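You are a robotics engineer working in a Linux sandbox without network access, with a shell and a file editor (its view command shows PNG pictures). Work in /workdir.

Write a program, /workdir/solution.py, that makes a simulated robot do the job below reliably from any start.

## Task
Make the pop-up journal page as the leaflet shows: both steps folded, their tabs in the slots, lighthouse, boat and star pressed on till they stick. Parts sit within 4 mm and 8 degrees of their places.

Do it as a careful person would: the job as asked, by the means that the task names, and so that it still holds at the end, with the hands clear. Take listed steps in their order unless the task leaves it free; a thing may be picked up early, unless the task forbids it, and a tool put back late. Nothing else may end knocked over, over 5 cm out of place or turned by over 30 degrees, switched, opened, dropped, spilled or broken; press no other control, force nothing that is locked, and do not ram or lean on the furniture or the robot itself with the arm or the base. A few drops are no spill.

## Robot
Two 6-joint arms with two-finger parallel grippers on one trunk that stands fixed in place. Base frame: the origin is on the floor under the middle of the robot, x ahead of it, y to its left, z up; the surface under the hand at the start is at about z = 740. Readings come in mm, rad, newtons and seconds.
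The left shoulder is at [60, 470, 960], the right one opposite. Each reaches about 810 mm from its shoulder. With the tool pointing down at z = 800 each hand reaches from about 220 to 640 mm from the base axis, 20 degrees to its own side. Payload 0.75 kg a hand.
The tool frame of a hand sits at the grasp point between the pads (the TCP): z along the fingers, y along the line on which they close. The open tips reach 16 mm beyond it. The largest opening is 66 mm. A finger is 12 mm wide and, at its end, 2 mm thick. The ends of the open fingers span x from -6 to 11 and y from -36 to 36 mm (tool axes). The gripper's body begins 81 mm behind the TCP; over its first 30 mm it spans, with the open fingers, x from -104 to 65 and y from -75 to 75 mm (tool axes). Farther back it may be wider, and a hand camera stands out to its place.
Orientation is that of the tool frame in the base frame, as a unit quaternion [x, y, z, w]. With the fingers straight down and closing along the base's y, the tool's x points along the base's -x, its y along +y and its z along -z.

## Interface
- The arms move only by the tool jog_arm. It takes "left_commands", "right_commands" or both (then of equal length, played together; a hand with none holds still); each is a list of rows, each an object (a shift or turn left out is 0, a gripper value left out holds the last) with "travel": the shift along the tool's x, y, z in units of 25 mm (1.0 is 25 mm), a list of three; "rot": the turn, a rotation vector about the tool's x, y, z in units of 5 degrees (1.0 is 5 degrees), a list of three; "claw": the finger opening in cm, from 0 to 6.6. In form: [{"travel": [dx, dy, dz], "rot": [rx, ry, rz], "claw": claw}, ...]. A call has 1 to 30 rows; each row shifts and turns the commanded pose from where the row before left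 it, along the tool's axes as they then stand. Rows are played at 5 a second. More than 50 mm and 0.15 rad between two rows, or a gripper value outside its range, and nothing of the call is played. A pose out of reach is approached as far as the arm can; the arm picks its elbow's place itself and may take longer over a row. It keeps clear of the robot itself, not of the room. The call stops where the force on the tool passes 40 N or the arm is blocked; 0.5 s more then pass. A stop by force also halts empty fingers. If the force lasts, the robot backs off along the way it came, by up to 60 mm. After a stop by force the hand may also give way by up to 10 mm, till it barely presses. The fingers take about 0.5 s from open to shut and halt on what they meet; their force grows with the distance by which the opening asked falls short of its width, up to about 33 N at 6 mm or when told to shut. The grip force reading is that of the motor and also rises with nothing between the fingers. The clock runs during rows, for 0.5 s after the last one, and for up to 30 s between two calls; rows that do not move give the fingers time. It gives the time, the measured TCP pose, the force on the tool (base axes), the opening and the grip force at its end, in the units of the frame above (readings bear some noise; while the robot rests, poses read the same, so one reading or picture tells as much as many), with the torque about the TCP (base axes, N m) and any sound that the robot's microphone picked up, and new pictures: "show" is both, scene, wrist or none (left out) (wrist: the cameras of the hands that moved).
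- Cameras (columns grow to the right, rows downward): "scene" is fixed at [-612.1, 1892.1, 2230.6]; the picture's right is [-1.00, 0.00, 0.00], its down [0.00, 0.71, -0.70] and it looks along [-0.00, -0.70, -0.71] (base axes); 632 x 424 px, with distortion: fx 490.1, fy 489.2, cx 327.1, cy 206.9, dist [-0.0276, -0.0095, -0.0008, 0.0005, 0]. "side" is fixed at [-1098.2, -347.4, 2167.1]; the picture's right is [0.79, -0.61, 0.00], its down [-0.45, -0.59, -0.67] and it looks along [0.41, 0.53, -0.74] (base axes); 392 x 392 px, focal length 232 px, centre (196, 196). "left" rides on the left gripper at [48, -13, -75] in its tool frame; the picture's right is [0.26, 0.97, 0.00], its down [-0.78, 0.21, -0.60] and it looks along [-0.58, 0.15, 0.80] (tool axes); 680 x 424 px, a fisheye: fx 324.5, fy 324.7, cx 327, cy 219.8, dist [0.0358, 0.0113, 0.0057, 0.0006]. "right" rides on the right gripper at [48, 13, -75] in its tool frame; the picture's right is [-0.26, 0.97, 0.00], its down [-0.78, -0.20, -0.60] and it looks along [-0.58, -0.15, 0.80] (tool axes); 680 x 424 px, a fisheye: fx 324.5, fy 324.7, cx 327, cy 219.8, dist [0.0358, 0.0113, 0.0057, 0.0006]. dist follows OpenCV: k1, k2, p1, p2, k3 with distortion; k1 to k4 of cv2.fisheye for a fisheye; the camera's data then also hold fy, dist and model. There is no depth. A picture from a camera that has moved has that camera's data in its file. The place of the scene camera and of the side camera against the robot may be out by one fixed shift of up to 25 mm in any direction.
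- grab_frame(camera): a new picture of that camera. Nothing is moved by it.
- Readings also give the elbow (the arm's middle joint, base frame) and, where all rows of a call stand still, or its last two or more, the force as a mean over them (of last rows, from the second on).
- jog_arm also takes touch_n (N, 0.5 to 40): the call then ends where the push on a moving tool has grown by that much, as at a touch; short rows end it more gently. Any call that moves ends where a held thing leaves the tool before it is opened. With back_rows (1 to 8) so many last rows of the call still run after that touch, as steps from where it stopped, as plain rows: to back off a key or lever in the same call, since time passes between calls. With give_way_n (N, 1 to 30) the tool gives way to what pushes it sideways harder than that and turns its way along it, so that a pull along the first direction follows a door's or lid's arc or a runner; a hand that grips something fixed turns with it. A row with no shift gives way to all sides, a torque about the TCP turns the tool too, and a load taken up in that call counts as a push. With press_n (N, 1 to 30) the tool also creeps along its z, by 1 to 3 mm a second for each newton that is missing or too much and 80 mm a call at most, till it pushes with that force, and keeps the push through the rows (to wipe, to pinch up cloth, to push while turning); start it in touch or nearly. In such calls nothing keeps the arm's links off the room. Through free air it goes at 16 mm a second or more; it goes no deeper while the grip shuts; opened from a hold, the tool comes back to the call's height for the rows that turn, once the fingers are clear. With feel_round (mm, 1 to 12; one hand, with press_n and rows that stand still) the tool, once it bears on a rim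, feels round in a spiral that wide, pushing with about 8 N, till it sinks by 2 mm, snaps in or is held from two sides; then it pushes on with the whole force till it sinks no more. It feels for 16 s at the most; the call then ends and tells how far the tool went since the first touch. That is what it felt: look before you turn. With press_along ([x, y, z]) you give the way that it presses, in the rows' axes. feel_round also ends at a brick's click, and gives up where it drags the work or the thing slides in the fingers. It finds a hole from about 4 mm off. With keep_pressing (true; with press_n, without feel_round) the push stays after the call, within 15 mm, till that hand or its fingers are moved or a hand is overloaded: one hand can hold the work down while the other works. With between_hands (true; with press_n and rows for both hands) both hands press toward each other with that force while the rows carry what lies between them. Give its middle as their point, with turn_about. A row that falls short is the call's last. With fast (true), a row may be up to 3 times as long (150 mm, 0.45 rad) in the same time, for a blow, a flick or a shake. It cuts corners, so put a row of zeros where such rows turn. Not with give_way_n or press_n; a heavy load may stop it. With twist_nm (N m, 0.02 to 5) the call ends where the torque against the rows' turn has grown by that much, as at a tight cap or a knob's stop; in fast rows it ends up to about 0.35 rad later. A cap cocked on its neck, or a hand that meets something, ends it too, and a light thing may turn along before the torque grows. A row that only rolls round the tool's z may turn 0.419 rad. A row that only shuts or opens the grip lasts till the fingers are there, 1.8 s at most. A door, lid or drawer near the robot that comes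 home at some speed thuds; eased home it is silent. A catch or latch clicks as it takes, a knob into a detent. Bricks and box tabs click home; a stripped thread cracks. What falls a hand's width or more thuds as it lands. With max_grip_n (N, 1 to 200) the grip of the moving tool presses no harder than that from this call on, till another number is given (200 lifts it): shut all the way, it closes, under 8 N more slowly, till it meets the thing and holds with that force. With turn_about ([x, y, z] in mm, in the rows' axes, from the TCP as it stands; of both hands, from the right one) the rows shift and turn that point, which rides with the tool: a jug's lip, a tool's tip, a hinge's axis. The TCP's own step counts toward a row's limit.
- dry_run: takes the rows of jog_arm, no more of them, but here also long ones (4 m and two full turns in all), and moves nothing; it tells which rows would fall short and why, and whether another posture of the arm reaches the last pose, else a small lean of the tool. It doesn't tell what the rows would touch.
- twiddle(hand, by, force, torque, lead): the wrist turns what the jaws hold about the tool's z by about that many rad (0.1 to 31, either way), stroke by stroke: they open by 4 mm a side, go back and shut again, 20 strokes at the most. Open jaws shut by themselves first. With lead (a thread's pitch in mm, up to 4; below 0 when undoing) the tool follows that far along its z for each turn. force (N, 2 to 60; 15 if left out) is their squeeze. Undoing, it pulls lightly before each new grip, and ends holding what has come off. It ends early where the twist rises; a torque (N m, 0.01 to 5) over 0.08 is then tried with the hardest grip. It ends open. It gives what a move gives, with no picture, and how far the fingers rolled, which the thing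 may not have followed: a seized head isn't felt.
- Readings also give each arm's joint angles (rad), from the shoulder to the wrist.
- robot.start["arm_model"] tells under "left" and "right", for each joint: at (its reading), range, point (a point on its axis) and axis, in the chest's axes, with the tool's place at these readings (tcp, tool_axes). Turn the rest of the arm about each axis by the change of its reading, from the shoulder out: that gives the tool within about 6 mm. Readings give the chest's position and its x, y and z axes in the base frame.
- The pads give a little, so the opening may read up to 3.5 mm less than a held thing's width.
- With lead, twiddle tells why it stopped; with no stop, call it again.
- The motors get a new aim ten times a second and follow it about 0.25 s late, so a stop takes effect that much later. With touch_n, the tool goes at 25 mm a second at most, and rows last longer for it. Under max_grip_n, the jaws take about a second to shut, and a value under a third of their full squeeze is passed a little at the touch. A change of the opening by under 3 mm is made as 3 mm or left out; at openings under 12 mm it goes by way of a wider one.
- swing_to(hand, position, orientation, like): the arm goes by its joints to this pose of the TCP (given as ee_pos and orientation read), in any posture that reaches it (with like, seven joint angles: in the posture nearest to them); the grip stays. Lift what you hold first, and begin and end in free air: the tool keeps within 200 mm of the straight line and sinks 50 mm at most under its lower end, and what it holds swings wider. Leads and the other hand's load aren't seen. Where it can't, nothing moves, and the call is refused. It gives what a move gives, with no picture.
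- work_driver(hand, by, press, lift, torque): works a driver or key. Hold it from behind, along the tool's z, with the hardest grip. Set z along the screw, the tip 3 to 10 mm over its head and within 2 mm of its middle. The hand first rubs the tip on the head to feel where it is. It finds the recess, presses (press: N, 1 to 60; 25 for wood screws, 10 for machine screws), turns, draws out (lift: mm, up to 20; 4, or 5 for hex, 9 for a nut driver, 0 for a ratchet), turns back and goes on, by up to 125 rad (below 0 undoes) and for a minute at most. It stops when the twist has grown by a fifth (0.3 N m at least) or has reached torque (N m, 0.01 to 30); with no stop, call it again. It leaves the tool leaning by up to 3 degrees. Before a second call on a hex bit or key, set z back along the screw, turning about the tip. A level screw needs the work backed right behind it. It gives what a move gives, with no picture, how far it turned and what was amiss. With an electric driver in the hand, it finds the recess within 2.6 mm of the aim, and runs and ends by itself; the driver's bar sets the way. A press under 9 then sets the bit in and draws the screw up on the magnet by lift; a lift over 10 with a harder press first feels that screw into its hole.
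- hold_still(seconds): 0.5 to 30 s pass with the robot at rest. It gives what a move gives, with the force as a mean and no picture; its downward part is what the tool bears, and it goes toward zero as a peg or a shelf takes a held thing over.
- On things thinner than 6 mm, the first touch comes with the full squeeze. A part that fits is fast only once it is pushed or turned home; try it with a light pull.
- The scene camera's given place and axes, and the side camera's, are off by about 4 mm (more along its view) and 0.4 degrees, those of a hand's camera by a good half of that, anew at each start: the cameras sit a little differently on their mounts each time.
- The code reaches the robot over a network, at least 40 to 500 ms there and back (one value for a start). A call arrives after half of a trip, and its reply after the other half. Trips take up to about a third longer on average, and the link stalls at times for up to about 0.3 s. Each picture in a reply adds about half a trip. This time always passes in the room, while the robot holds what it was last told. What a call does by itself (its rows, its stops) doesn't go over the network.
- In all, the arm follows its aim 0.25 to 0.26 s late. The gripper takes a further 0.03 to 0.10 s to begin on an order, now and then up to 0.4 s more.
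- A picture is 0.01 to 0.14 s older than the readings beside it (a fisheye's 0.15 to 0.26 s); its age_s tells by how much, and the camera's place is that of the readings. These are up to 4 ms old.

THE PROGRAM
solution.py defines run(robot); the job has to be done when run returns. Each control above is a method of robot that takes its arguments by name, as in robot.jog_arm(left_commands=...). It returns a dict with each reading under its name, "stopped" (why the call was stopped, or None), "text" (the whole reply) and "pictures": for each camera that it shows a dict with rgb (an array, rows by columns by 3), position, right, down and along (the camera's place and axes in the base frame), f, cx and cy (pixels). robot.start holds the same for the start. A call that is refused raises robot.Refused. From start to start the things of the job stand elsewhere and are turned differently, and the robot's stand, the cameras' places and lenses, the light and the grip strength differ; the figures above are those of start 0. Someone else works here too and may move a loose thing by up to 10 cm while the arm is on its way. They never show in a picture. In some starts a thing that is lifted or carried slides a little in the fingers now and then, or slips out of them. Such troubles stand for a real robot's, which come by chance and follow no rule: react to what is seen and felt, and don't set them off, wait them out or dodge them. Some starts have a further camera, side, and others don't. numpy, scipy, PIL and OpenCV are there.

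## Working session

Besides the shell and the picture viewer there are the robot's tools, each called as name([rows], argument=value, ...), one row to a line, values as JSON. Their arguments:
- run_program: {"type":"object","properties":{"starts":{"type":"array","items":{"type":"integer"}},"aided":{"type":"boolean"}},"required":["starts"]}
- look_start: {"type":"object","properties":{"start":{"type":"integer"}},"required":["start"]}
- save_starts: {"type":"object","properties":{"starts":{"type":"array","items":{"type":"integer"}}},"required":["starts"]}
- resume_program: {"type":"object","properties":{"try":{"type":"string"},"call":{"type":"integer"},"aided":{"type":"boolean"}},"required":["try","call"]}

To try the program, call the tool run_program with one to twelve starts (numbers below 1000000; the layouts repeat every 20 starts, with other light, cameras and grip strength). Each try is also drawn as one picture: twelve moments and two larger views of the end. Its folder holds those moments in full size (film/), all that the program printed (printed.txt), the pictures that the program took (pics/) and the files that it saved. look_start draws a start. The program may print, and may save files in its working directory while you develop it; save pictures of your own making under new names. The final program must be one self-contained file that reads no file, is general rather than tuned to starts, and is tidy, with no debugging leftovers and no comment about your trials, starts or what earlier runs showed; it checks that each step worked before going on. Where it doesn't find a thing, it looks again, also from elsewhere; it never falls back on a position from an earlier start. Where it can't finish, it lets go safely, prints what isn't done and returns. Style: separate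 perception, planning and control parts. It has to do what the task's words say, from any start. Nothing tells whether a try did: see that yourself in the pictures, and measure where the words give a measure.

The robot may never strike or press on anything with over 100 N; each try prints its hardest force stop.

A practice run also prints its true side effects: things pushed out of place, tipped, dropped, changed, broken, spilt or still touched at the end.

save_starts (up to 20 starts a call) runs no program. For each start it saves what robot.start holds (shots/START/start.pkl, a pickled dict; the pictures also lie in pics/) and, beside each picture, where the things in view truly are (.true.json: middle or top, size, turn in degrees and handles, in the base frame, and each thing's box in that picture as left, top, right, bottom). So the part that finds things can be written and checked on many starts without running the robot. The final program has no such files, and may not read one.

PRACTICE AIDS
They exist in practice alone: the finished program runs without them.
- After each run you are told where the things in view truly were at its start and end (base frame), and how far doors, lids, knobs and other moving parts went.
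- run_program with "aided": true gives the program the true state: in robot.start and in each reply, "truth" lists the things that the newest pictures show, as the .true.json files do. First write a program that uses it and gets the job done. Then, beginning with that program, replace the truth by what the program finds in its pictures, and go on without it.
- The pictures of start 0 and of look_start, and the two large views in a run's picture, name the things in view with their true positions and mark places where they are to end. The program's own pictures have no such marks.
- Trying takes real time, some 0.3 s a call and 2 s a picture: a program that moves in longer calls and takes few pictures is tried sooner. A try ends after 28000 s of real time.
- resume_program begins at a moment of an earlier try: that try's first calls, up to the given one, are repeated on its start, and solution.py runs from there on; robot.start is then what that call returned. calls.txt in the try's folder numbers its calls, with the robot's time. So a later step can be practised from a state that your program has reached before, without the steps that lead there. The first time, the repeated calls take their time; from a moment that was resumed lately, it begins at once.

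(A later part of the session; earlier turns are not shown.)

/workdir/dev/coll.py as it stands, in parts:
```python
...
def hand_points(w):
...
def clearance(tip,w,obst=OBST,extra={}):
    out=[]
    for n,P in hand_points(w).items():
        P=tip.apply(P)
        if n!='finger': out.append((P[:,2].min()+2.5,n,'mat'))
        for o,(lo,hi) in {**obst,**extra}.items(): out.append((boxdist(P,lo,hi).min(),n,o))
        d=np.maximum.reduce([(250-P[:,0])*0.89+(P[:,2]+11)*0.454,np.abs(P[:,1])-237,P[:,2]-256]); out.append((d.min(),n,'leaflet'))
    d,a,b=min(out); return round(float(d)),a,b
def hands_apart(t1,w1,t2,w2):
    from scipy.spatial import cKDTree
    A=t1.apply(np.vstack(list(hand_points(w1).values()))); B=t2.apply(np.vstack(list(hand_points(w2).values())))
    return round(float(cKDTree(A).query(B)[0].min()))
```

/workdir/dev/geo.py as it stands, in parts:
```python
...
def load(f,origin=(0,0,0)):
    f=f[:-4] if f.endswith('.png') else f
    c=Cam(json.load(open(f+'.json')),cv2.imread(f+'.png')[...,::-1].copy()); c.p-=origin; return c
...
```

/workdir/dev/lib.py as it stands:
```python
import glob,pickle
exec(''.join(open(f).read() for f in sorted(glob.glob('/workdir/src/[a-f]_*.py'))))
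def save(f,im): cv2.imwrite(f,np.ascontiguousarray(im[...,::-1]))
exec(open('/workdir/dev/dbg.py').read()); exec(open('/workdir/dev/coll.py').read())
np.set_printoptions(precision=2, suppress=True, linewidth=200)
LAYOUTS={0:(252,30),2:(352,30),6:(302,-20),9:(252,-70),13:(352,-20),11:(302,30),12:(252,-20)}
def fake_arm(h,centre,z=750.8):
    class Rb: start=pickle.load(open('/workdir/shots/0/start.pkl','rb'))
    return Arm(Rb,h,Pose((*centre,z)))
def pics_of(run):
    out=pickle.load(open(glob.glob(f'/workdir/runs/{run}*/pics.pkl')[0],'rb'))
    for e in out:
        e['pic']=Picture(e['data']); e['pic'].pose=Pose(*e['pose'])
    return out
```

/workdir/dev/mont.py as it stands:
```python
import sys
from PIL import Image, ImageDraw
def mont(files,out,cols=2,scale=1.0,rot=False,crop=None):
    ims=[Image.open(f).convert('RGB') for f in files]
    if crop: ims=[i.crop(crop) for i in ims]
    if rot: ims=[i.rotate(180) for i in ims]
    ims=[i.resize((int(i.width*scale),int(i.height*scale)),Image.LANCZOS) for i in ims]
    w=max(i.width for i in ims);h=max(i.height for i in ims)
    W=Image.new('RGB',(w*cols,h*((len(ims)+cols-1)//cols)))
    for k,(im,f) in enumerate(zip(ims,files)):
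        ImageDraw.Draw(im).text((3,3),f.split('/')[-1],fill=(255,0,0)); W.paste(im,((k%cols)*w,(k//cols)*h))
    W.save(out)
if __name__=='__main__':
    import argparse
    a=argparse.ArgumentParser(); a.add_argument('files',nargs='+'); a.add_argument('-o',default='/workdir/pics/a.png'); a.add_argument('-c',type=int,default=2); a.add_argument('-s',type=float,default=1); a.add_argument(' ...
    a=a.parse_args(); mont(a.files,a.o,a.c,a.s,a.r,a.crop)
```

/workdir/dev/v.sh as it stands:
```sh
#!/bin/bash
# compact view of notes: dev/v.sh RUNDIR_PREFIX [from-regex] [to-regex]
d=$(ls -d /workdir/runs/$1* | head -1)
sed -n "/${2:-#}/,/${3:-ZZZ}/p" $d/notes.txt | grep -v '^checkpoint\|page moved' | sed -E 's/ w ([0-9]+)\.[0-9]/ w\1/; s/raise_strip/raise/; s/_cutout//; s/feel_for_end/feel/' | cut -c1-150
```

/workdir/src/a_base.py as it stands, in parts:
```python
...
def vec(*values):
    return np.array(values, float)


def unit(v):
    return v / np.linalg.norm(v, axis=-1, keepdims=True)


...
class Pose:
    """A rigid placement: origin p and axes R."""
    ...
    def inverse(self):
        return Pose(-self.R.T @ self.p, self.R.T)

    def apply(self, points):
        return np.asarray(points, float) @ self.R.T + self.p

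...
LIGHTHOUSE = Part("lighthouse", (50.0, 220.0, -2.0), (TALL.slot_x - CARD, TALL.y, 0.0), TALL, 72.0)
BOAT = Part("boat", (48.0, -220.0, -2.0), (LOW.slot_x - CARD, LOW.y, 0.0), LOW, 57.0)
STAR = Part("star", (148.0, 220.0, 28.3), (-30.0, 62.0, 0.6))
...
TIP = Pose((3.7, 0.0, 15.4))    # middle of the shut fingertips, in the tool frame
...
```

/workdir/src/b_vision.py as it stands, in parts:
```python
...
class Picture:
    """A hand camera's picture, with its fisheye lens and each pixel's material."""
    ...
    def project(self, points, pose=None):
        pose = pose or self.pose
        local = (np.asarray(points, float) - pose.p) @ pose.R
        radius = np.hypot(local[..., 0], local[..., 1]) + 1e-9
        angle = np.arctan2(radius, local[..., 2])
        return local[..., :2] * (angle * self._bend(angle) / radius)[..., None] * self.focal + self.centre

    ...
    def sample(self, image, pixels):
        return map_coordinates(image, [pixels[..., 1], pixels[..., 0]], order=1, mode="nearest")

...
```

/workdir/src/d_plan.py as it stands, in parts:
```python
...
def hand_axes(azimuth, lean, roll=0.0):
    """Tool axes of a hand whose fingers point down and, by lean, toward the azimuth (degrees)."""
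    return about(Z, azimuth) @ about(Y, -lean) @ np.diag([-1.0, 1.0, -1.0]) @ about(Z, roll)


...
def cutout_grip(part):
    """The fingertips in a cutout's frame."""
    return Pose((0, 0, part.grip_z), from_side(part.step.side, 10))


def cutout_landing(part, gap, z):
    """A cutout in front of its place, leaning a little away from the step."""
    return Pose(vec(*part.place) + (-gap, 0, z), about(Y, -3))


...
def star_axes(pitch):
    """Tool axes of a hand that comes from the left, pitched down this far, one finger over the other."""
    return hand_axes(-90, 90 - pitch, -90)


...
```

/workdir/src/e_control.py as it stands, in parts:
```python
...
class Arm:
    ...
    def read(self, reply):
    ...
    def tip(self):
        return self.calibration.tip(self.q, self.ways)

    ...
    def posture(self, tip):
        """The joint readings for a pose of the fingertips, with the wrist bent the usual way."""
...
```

```bash
cd /workdir && dev/v.sh 049 | cut -c1-130; grep look runs/049*/notes.txt; python3 dev/mont.py runs/049_start0/p*.png -c 3 -s 0.8
```

```text
#294 body:403 l [-34 59 48] m [2.3 -7.8 -0.8] w0 pg292,30,-3 [-25.5 47.7 33.2] yaw 1.0 tilt 49
#295 body:404 l [-36 63 47] m [-0.3 -4.3 -1.3] w0 pg292,30,-3 [-28.7 51.6 32.2] yaw 0.0 tilt 49
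#296 body:404 l [-35 66 47] m [1.4 -1.2 -1.7] w0 pg292,30,-3 [-26.9 54.7 32.2] yaw 1.0 tilt 49
#297 body:404 l [-36 66 49] m [-0.3 -1.2 -0 ] w0 pg292,30,-3 [-27.9 54.6 34.2] yaw 0.0 tilt 49
#298 body:405 r [-36 -8 165] m [-5.7 2.1 0.2] w66 pg292,30,-3 [-28.9 54.6 34.2] yaw 0.0 tilt 49
#299 body:405 r [-29 -10 80] m [0.6 0.5 -0.2] w66 pg292,30,-3 [-28.9 54.6 34.2] yaw 0.0 tilt 49
#300 body:406 r [-29 -10 80] m [0.6 0.4 -0.4] w66 pg292,30,-3 [-28.9 54.6 34.2] yaw 0.0 tilt 49
#301 body:406 l [-37 67 49] m [-0.7 -0.4 0.1] w0 pg292,30,-3 [-28.9 54.6 34.2] yaw 0.0 tilt 49
#302 body:406 l [-37 67 49] m [-0.8 -0.4 0.2] w0 pg292,30,-3 [-28.9 54.6 34.2] yaw 0.0 tilt 49
#303 body:407 l [-35 66 48] m [1 -1.3 2.3] w0 pg292,30,-3 [-26.8 53.7 33.2] yaw 1.0 tilt 48
#304 body:407 l [-34 66 47] m [2.1 -1 1.7] w0 pg292,30,-3 [-25.9 54.7 32.2] yaw 2.0 tilt 49
#305 body:407 l [-36 67 46] m [0.1 -0.2 0.8] w0 pg292,30,-3 [-27.9 55.6 31.2] yaw 1.0 tilt 49
#306 body:407 r [-26 -11 78] m [0.1 -0.7 -2.2] w66 pg292,30,-3 [-27.9 55.6 31.2] yaw 1.0 tilt 49
#307 body:407 r [-26 -11 78] m [0.4 -0.8 -2.3] w66 pg292,30,-3 [-27 55.7 31.2] yaw 1.0 tilt 49
#308 body:408 l [-39 85 10] m [-3.2 3.1 -1.4] w0 pg292,31,-3 [-30.5 65.5 8.2] yaw 0.0 tilt 3
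#309 body:408 l [-37 82 11] m [-1.3 0.7 -0.1] w0 pg294,29,-3 [-31.4 64.4 9.2] yaw 0.0 tilt 7
#310 body:408 l [-37 81 11] m [-0.8 -0.5 -0.6] w0 pg295,27,-3 [-31.5 65.4 9.2] yaw 0.0 tilt 6
#311 body:408 r [-26 -12 77] m [0.3 -1.3 -3.2] w66 pg295,27,-3 [-31.5 65.4 9.2] yaw 0.0 tilt 6
#312 body:410 r [-37 -10 75] m [-2.3 0 0 ] w66 pg295,27,-3 [-30.5 65.5 9.2] yaw 0.0 tilt 6
#313 body:410 r [-37 -10 75] m [-2.2 0.1 0.1] w66 pg296,27,-3 [-31.5 65.4 9.2] yaw 0.0 tilt 7
#314 body:410 r [-43 -5 59] m [-2.7 0.3 -0.8] w66 pg296,27,-3 [-31.4 64.4 9.2] yaw 0.0 tilt 7
#315 body:410 r [-43 -5 59] m [-2.7 0.3 -0.8] w66 pg296,27,-3 [-31.4 64.4 9.2] yaw 0.0 tilt 7
#316 body:410 r [-29 10 64] m [0.6 -0.5 -1.4] w66 pg296,26,-3 [-30.5 65.5 9.2] yaw 0.0 tilt 7
#317 body:410 r [-29 9 64] m [0.5 -0.5 -1.3] w66 pg296,26,-3 [-30.5 65.5 9.2] yaw 0.0 tilt 7
#318 body:412 r [-32 47 33] m [-1.9 1.1 1 ] w11 pg296,26,-3 [-30.5 65.5 9.2] yaw 0.0 tilt 7
#319 body:412 r [-31 46 11] m [-1.5 0.1 -0.2] w0 pg297,26,-3 [-31.5 65.4 9.2] yaw 0.0 tilt 7
#320 body:413 r [-33 47 2] m [-2.9 0.9 0.2] w0 pg297,26,-3 [-31.5 65.4 9.2] yaw 0.0 tilt 11
#321 body:413 r [-33 46 1] m [-3.1 0.3 -0.9] w0 pg297,26,-3 [-31.5 65.4 9.2] yaw 0.0 tilt 13
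#322 body:413 r [-33 46 1] m [-3.1 0.3 -1 ] w0 pg297,26,-3 [-31.5 65.4 9.2] yaw -1.0 tilt 13
#323 body:413 r [-33 46 1] m [-3.1 0.3 -0.9] w0 pg297,26,-3 [-31.5 65.4 9.2] yaw -1.0 tilt 13
#324 body:414 l [-34 79 12] m [2.1 -2.9 0.7] w10 pg297,26,-4 [-32.7 65.9 7.2] yaw 0.0 tilt 9
#325 body:414 l [-39 101 11] m [-3 -0.2 -0.7] w10 pg297,26,-4 [-32.7 66.9 3.2] yaw 0.0 tilt 9
#326 body:414 l [-38 122 42] m [-1.5 0.1 0.3] w10 pg297,26,-4 [-32.7 66.9 3.2] yaw 0.0 tilt 9
#327 body:415 r [-32 48 2] m [-1.8 2.3 0.1] w0 pg297,26,-4 [-32.8 67.9 1.2] yaw 0.0 tilt 0
#328 body:415 r [-32 45 16] m [-2.1 -1.3 -1.6] w0 pg297,26,-4 [-32.7 66.9 1.2] yaw 0.0 tilt 0
#329 body:415 r [-28 17 66] m [2.4 0.7 -1 ] w66 pg297,26,-4 [-32.7 66.9 1.2] yaw 0.0 tilt 0
#330 body:415 r [-28 17 66] m [2.4 0.6 -1 ] w66 pg297,26,-4 [-32.7 66.9 1.2] yaw 0.0 tilt 0
 look 76 page moved [-3 0.1 0.1] [-0.5] fit off [-0.2 -0.1 -0.1] [0 -0.1 -0 ]
 look 0 page moved [0 0 0] [0] fit off [0 0 0] [0 0 0]
 look 121 page moved [1 -1.5 -0.5] [0.2] fit off [0.3 0.6 0.1] [-0.2 0.1 -0 ]
 look 147 page moved [1 -0.9 0.1] [-0.1] fit off [0 0.4 -0 ] [-0.1 0 -0 ]
 look 102 page moved [-0.7 0 -0 ] [0.1] fit off [0.1 0.9 -0 ] [-0.2 0.1 -0 ]
```

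View /workdir/pics/a.png

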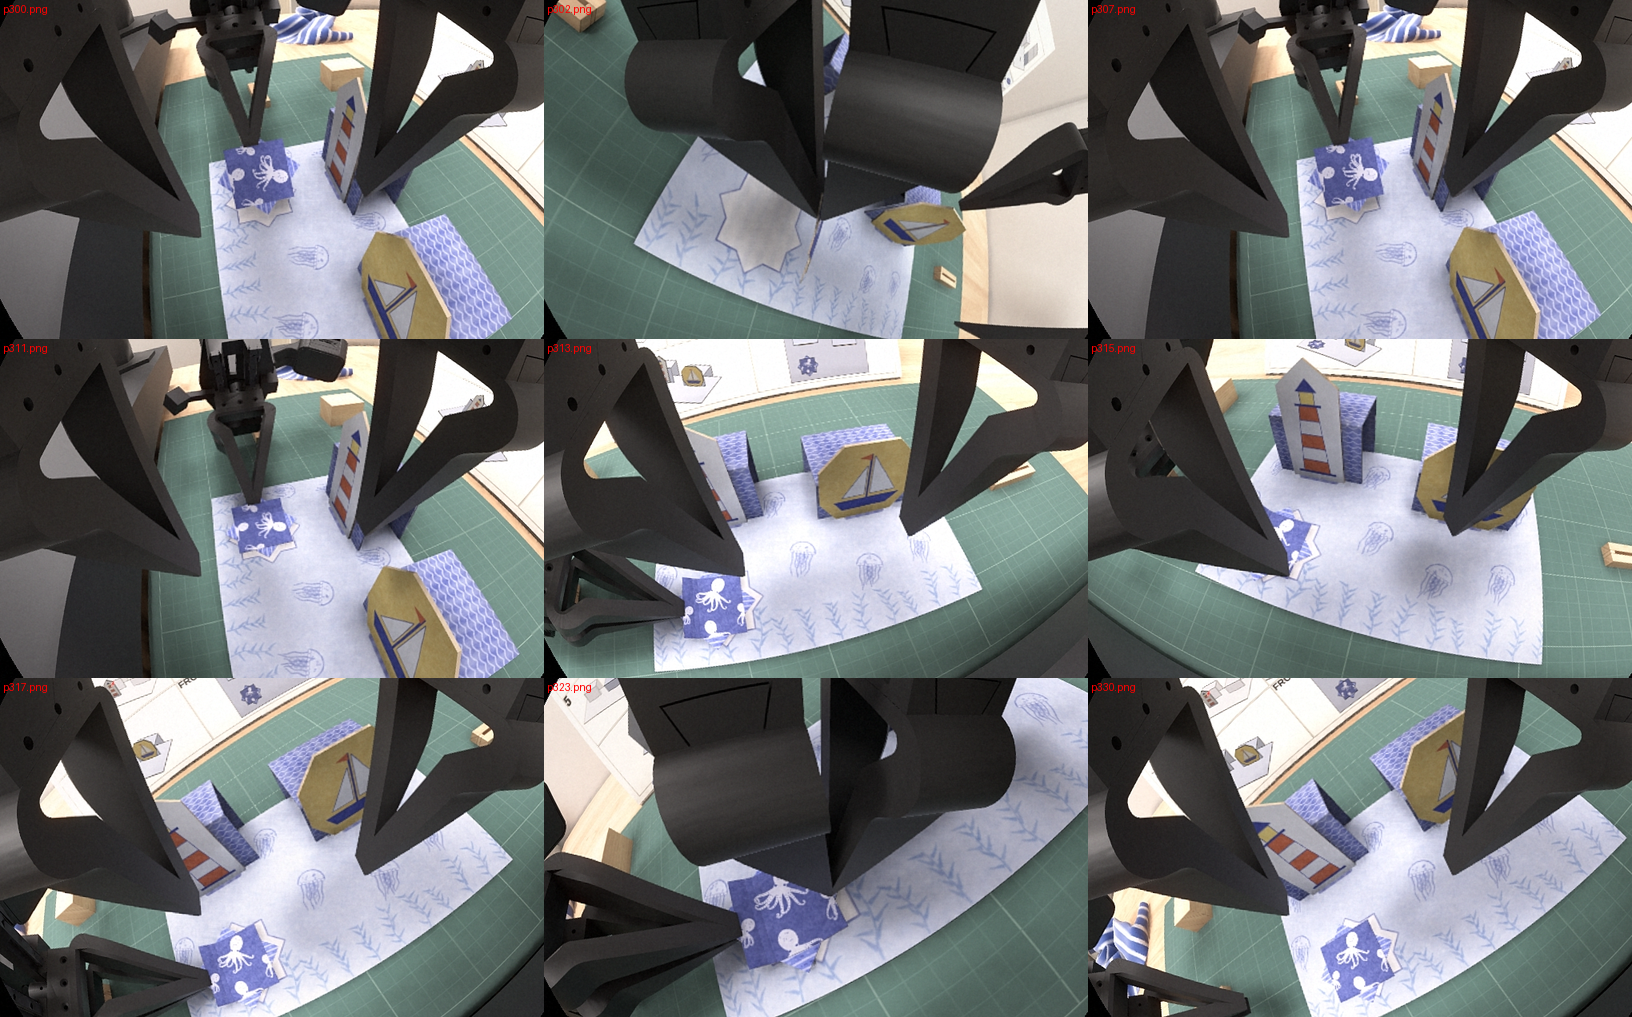

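```bash
cd /workdir && python3 - <<'E'
from PIL import Image
ims=[Image.open('runs/049_start0/p%d.png'%n).crop(b).resize((640,560),Image.LANCZOS) for n,b in((311,(250,170,410,310)),(317,(220,284,380,424)),(330,(240,284,400,424)),(313,(130,270,290,410)))]
ims.append(Image.open('runs/044_start0/p278.png').crop((295,170,455,310)).resize((640,560),Image.LANCZOS))
ims.append(Image.open('runs/049_start0/p323.png').crop((190,240,400,424)).resize((640,560),Image.LANCZOS))
W=Image.new('RGB',(1920,1120))
for k,i in enumerate(ims): W.paste(i,((k%3)*640,(k//3)*560))
W.save('pics/a.png')
E
```

```text
(no output)
```

View /workdir/pics/a.png

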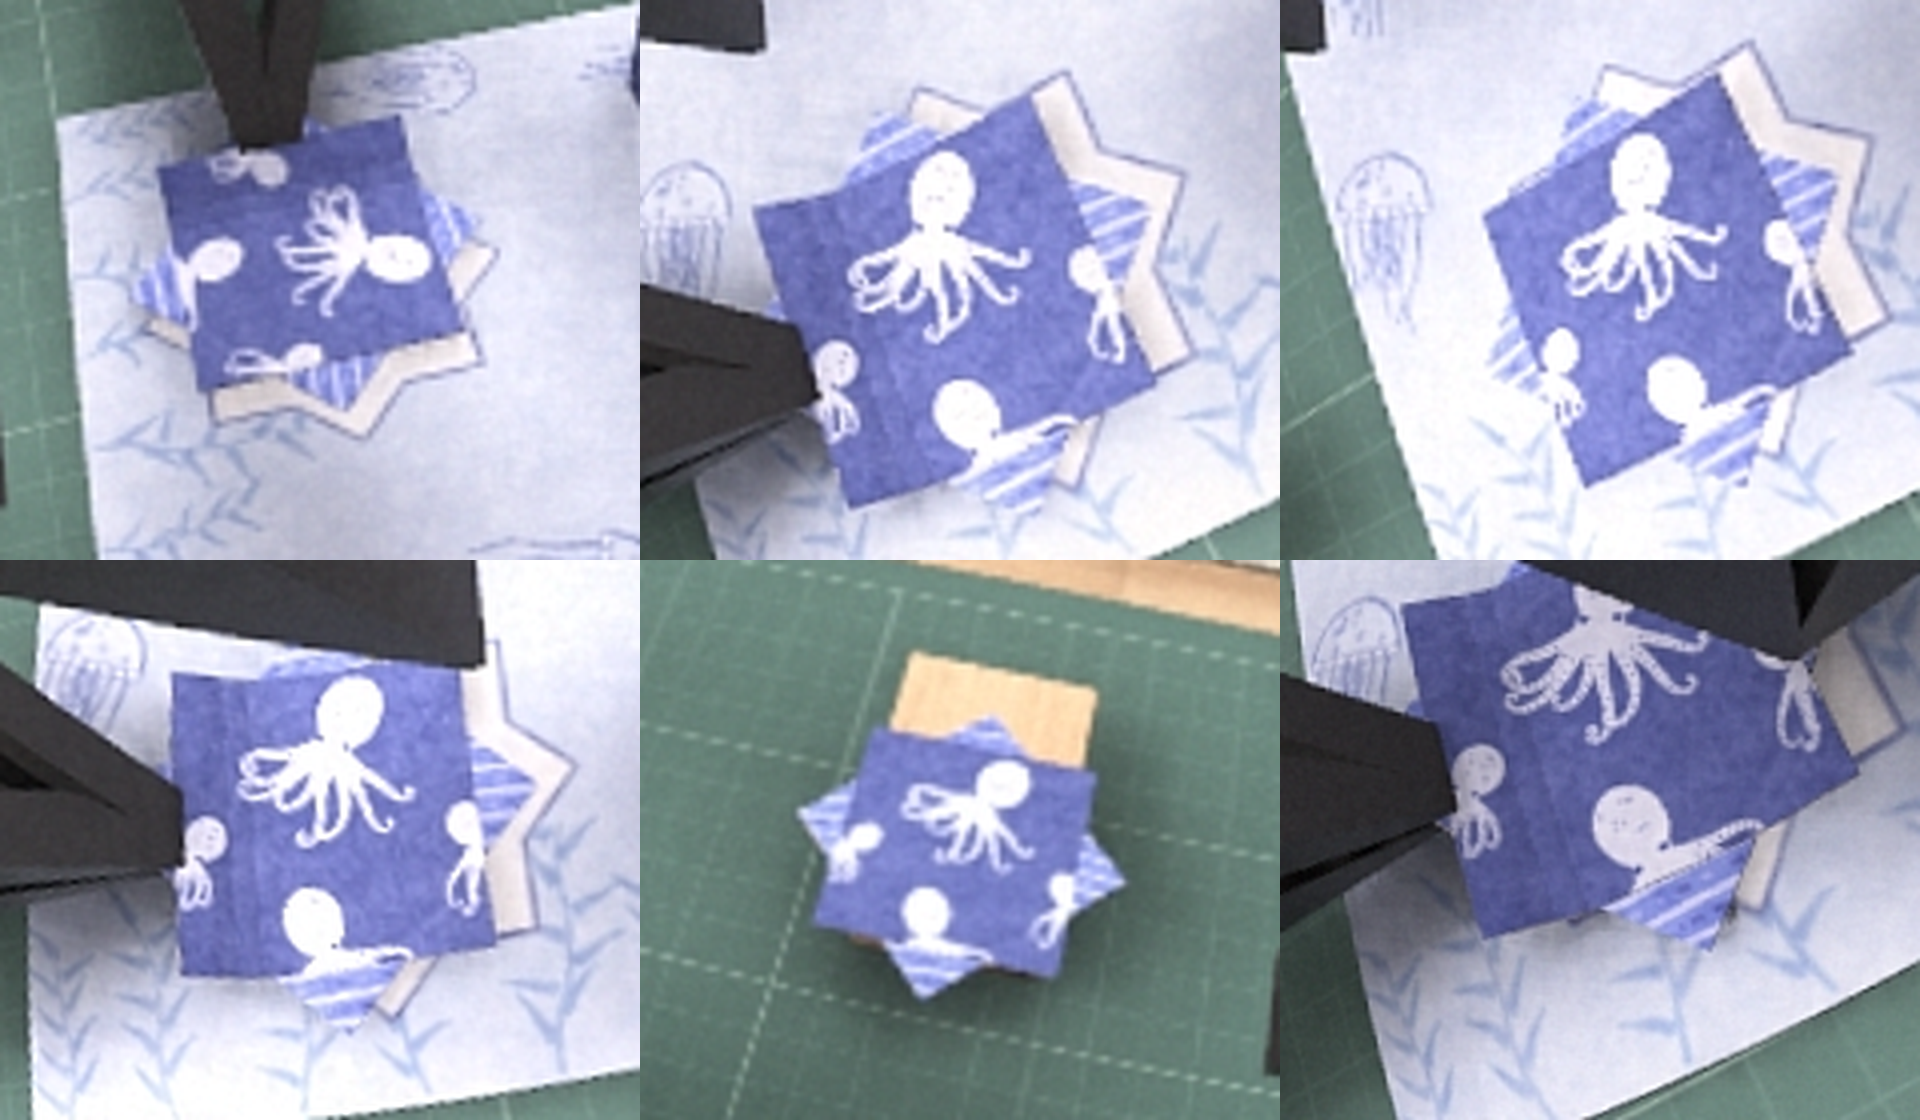

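```bash
cd /workdir && ls shots/1/pics; python3 dev/mont.py $(for i in $(seq 0 19); do ls shots/$i/pics/*right.png; done) -c 5 -s 0.58 -r
```

```text
000_left.json
000_left.png
000_left.true.json
000_right.json
000_right.png
000_right.true.json
000_scene.json
000_scene.png
000_scene.true.json
000_side.json
000_side.png
000_side.true.json
```

View /workdir/pics/a.png

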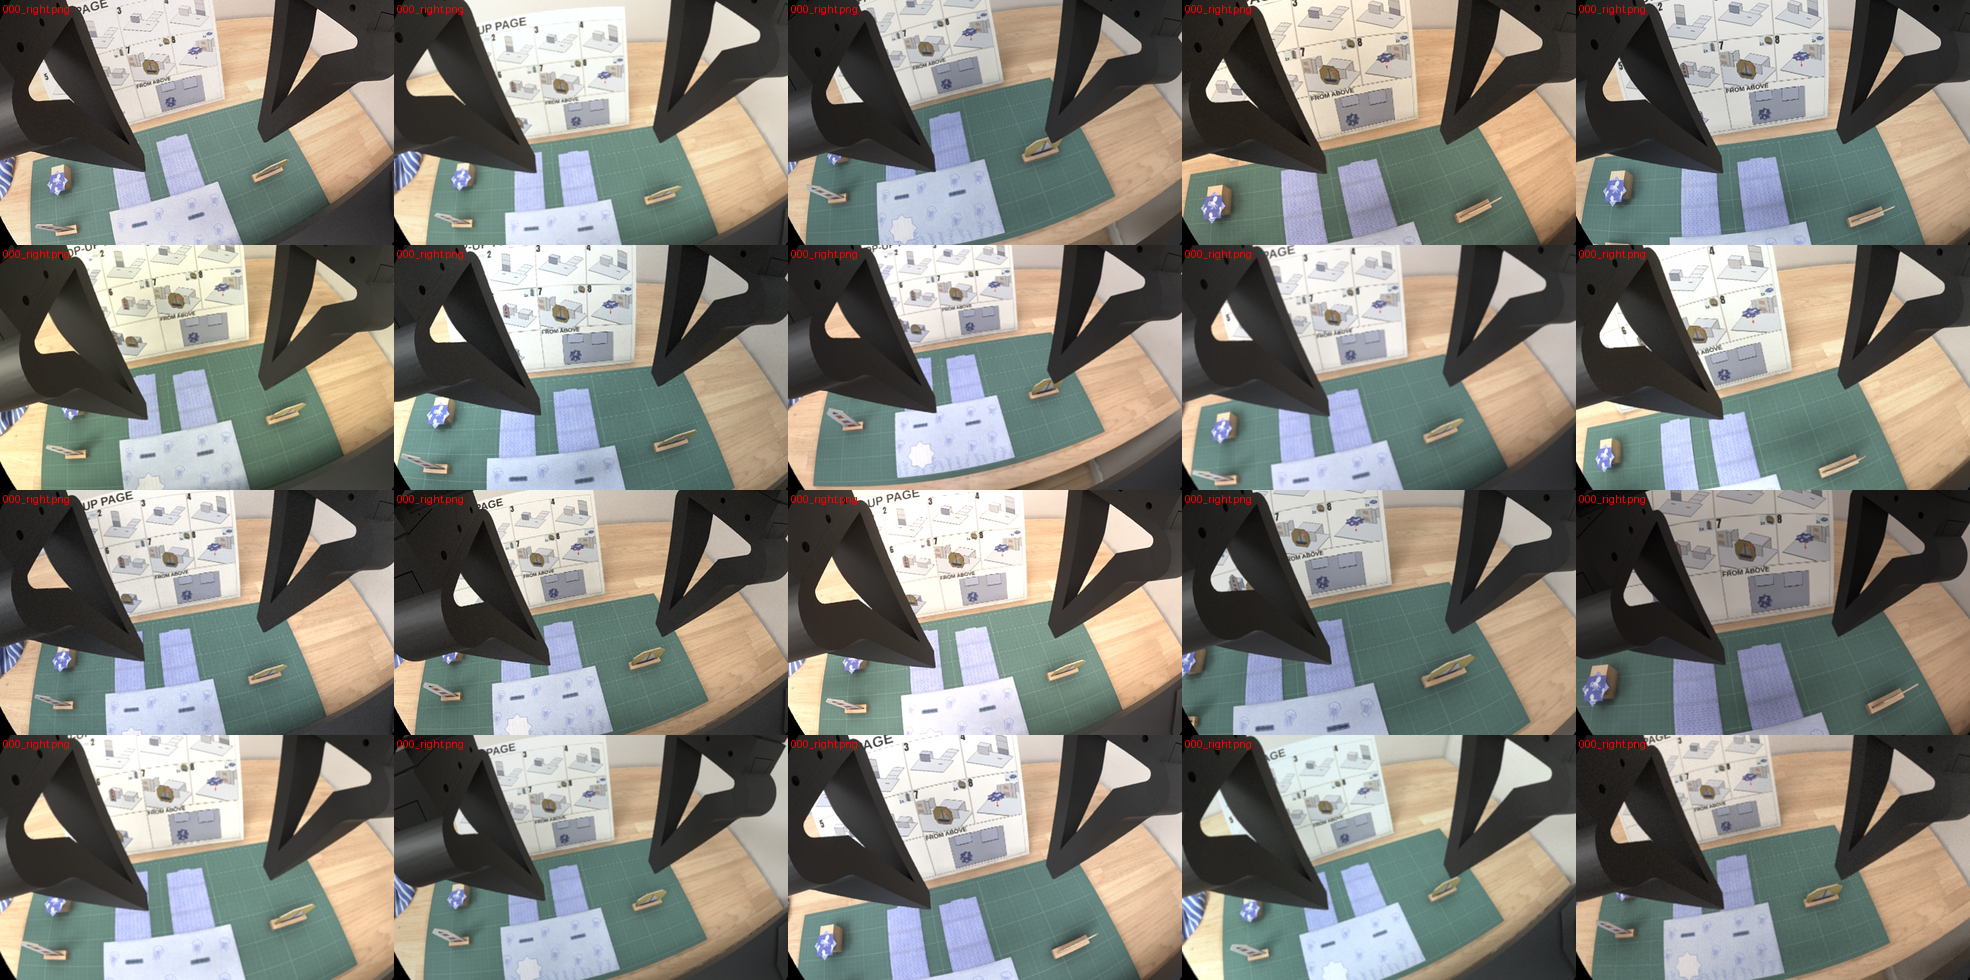

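```bash
cd /workdir && cat > dev/views.py <<'E'
exec(open('/workdir/dev/lib.py').read())
from scipy.spatial import cKDTree
def finger_free(hand):
    m=None
    for s in range(0,20,2):
        st=pickle.load(open(f'/workdir/shots/{s}/start.pkl','rb')); g=np.asarray(st['pictures'][hand]['rgb']).mean(2)
        m=g if m is None else np.maximum(m,g)
    free=(m>85).astype(np.uint8); free=cv2.morphologyEx(free,cv2.MORPH_CLOSE,np.ones((5,5)))
    n,l=cv2.connectedComponents(free); free=(l==l[100,340]).astype(np.uint8); free[[0,-1]]=0; free[:,[0,-1]]=0
    return cv2.distanceTransform(free,cv2.DIST_L2,3),Picture(st['pictures'][hand])
FREE={h:finger_free(h) for h in('left','right')}
SEAT={h:fake_arm(h,(286,30)).calibration.seat for h in FREE}
def margin(h,tip,pts):
    d,pic=FREE[h]; cam=tip@TIP.inverse()@SEAT[h]; px=pic.project(pts,cam)
    return pic.sample(d,px).min(),cam
def body_margin(P,x=286): return (P[:,0]+x-np.interp(P[:,2],[0,92,117,152,300],[178,178,164,155,120])).min()
E
cat > /tmp/t.py <<'E'
exec(open('/workdir/dev/views.py').read())
OB={'lh':((24,35,0),(38,81,104)),'tall':((32,24,0),(76,92,53)),'boat':((8,-88,0),(22,-16,78)),'low':((18,-88,0),(74,-16,39))}
HP=np.vstack(list(hand_points(66).values())); HQ=np.vstack(list(hand_points(2).values()))
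rng=np.random.default_rng(0)
for part,h,w,ht in((LIGHTHOUSE,'right',21,94),(BOAT,'left',34,68)):
    s=part.step.side
    hold=cutout_landing(part,6,4)@cutout_grip(part); tree=cKDTree(hold.apply(HQ))
    pts=vec(*part.place)+np.array([(-6,y,z) for y in(-w,0,w) for z in(0,ht/2,ht)])
    res=[]
    for k in range(30000):
        v=(rng.integers(-12,-2)*5,-s*rng.integers(0,24)*5,rng.integers(8,20)*5,s*rng.integers(0,20)*5,rng.integers(0,9)*5)
        p=Pose(v[:3],hand_axes(*v[3:])); m,cam=margin(h,p,pts)
        if m<20: continue
        P=p.apply(HP); b=body_margin(P)
        if b<0: continue
        a=tree.query(P)[0].min()
        if a<35: continue
        ob=dict(OB); 
        if part is LIGHTHOUSE: ob.pop('boat')
        c=clearance(p,66,ob)
        if c[0]<18: continue
        d=pts[4]-cam.p; res.append((unit(d)[0]/np.linalg.norm(d)*200,tuple(int(x) for x in v),round(m),round(a),c,round(b),round(np.linalg.norm(d)),round(unit(d)[0],2),p))
    res.sort(key=lambda r:-r[0]); arms=[fake_arm(h,c) for c in((286,30),(352,30),(286,-70),(352,-20))]
    for r in res[:8]: print(r[1:-1],[None if a.posture(r[-1]) is None else a.posture(r[-1])[4].round(2).item() for a in arms])
    print()
pts=vec(*STAR.place)+np.array([(x,y,3) for x in(-25,25) for y in(-29,22)])
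for v in((-30,10,65,80,20,90),(-36,12,72,80,20,90),(-40,15,75,80,20,90),(-40,15,75,80,25,100),(-40,15,75,85,20,80),(-40,15,75,85,20,70),(-35,10,70,90,15,60),(-30,-10,80,90,10,0)):
    p=Pose(v[:3],hand_axes(*v[3:])); m,cam=margin('right',p,pts); P=p.apply(HP); d=vec(*STAR.place)-cam.p
    print(v,round(m),[hands_apart(p,66,Pose(l,star_axes(41)),0) for l in((-30,67,45),(-30,81,11))],clearance(p,66,OB),round(body_margin(P)),np.degrees(np.arcsin(-unit(d)[2])).round(),[None if a.posture(p) is None else a.posture(p)[4].round(2).item() for a in [fake_arm('right',c) for c in((286,30),(352,30),(286,-70),(352,-20))]])
E
time python3 /tmp/t.py
```

```text
((-25, -90, 95, 65, 40), 57, 43, (58, 'finger', 'low'), 2, 262, np.float64(0.38)) [None, 0.15, 0.16, 0.19]
((-35, -80, 90, 75, 40), 89, 37, (51, 'finger', 'low'), 1, 257, np.float64(0.37)) [0.15, 0.27, 0.28, 0.31]
((-35, -80, 90, 75, 40), 89, 37, (51, 'finger', 'low'), 1, 257, np.float64(0.37)) [0.15, 0.27, 0.28, 0.31]
((-15, -100, 80, 60, 40), 21, 44, (50, 'finger', 'low'), 4, 261, np.float64(0.37)) [None, None, 0.18, 0.14]
((-20, -85, 80, 70, 40), 65, 36, (40, 'finger', 'low'), 9, 253, np.float64(0.35)) [None, 0.21, 0.25, 0.26]
((-30, -95, 85, 70, 35), 75, 35, (51, 'finger', 'low'), 4, 265, np.float64(0.36)) [0.15, 0.26, 0.19, 0.27]
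((-40, -85, 85, 80, 40), 67, 42, (49, 'finger', 'low'), 0, 261, np.float64(0.36)) [0.22, 0.34, 0.35, 0.38]
((-20, -105, 65, 65, 35), 47, 37, (40, 'finger', 'low'), 5, 264, np.float64(0.35)) [None, 0.18, 0.16, 0.19]

((-25, 90, 95, -65, 40), 41, 36, (26, 'finger', 'lh'), 2, 258, np.float64(0.33)) [None, 0.2, None, 0.15]
((-20, 95, 80, -65, 40), 32, 35, (27, 'finger', 'lh'), 3, 255, np.float64(0.32)) [0.15, 0.21, None, 0.15]
((-30, 105, 95, -65, 35), 41, 37, (41, 'finger', 'lh'), 2, 272, np.float64(0.33)) [None, 0.23, 0.2, 0.23]
((-25, 105, 90, -65, 40), 34, 48, (39, 'finger', 'lh'), 1, 269, np.float64(0.32)) [0.13, 0.22, None, 0.16]
((-25, 110, 90, -65, 40), 32, 52, (43, 'finger', 'lh'), 1, 274, np.float64(0.31)) [0.14, 0.23, None, 0.16]
((-35, 95, 95, -75, 40), 81, 47, (31, 'finger', 'lh'), 3, 268, np.float64(0.3)) [0.23, 0.35, 0.15, 0.29]
((-30, 105, 90, -70, 40), 56, 52, (38, 'finger', 'lh'), 1, 272, np.float64(0.31)) [0.19, 0.29, None, 0.23]
((-25, 115, 80, -65, 35), 35, 42, (48, 'finger', 'lh'), 3, 274, np.float64(0.31)) [None, 0.22, 0.14, 0.2]

(-30, 10, 65, 80, 20, 90) 8 [33, 53] (29, 'finger', 'boat') 28 63.0 [0.69, 0.78, 0.52, 0.68]
(-36, 12, 72, 80, 20, 90) 20 [34, 51] (37, 'finger', 'boat') 24 63.0 [0.7, 0.79, 0.53, 0.69]
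(-40, 15, 75, 80, 20, 90) 29 [32, 49] (42, 'finger', 'boat') 20 64.0 [0.71, 0.8, 0.54, 0.7]
(-40, 15, 75, 80, 25, 100) 26 [35, 54] (39, 'finger', 'lh') 18 64.0 [0.57, 0.66, 0.42, 0.57]
(-40, 15, 75, 85, 20, 80) 33 [33, 49] (30, 'finger', 'boat') 27 61.0 [0.73, 0.82, 0.56, 0.73]
(-40, 15, 75, 85, 20, 70) 39 [33, 47] (23, 'finger', 'boat') 24 59.0 [0.73, 0.82, 0.56, 0.73]
(-35, 10, 70, 90, 15, 60) 39 [26, 45] (10, 'finger', 'boat') 30 57.0 [0.87, 0.97, 0.68, 0.86]
(-30, -10, 80, 90, 10, 0) 52 [37, 73] (3, 'finger', 'boat') 29 51.0 [0.98, 1.08, 0.8, 0.96]
real	0m27.702s
user	0m26.758s
sys	0m0.295s
```

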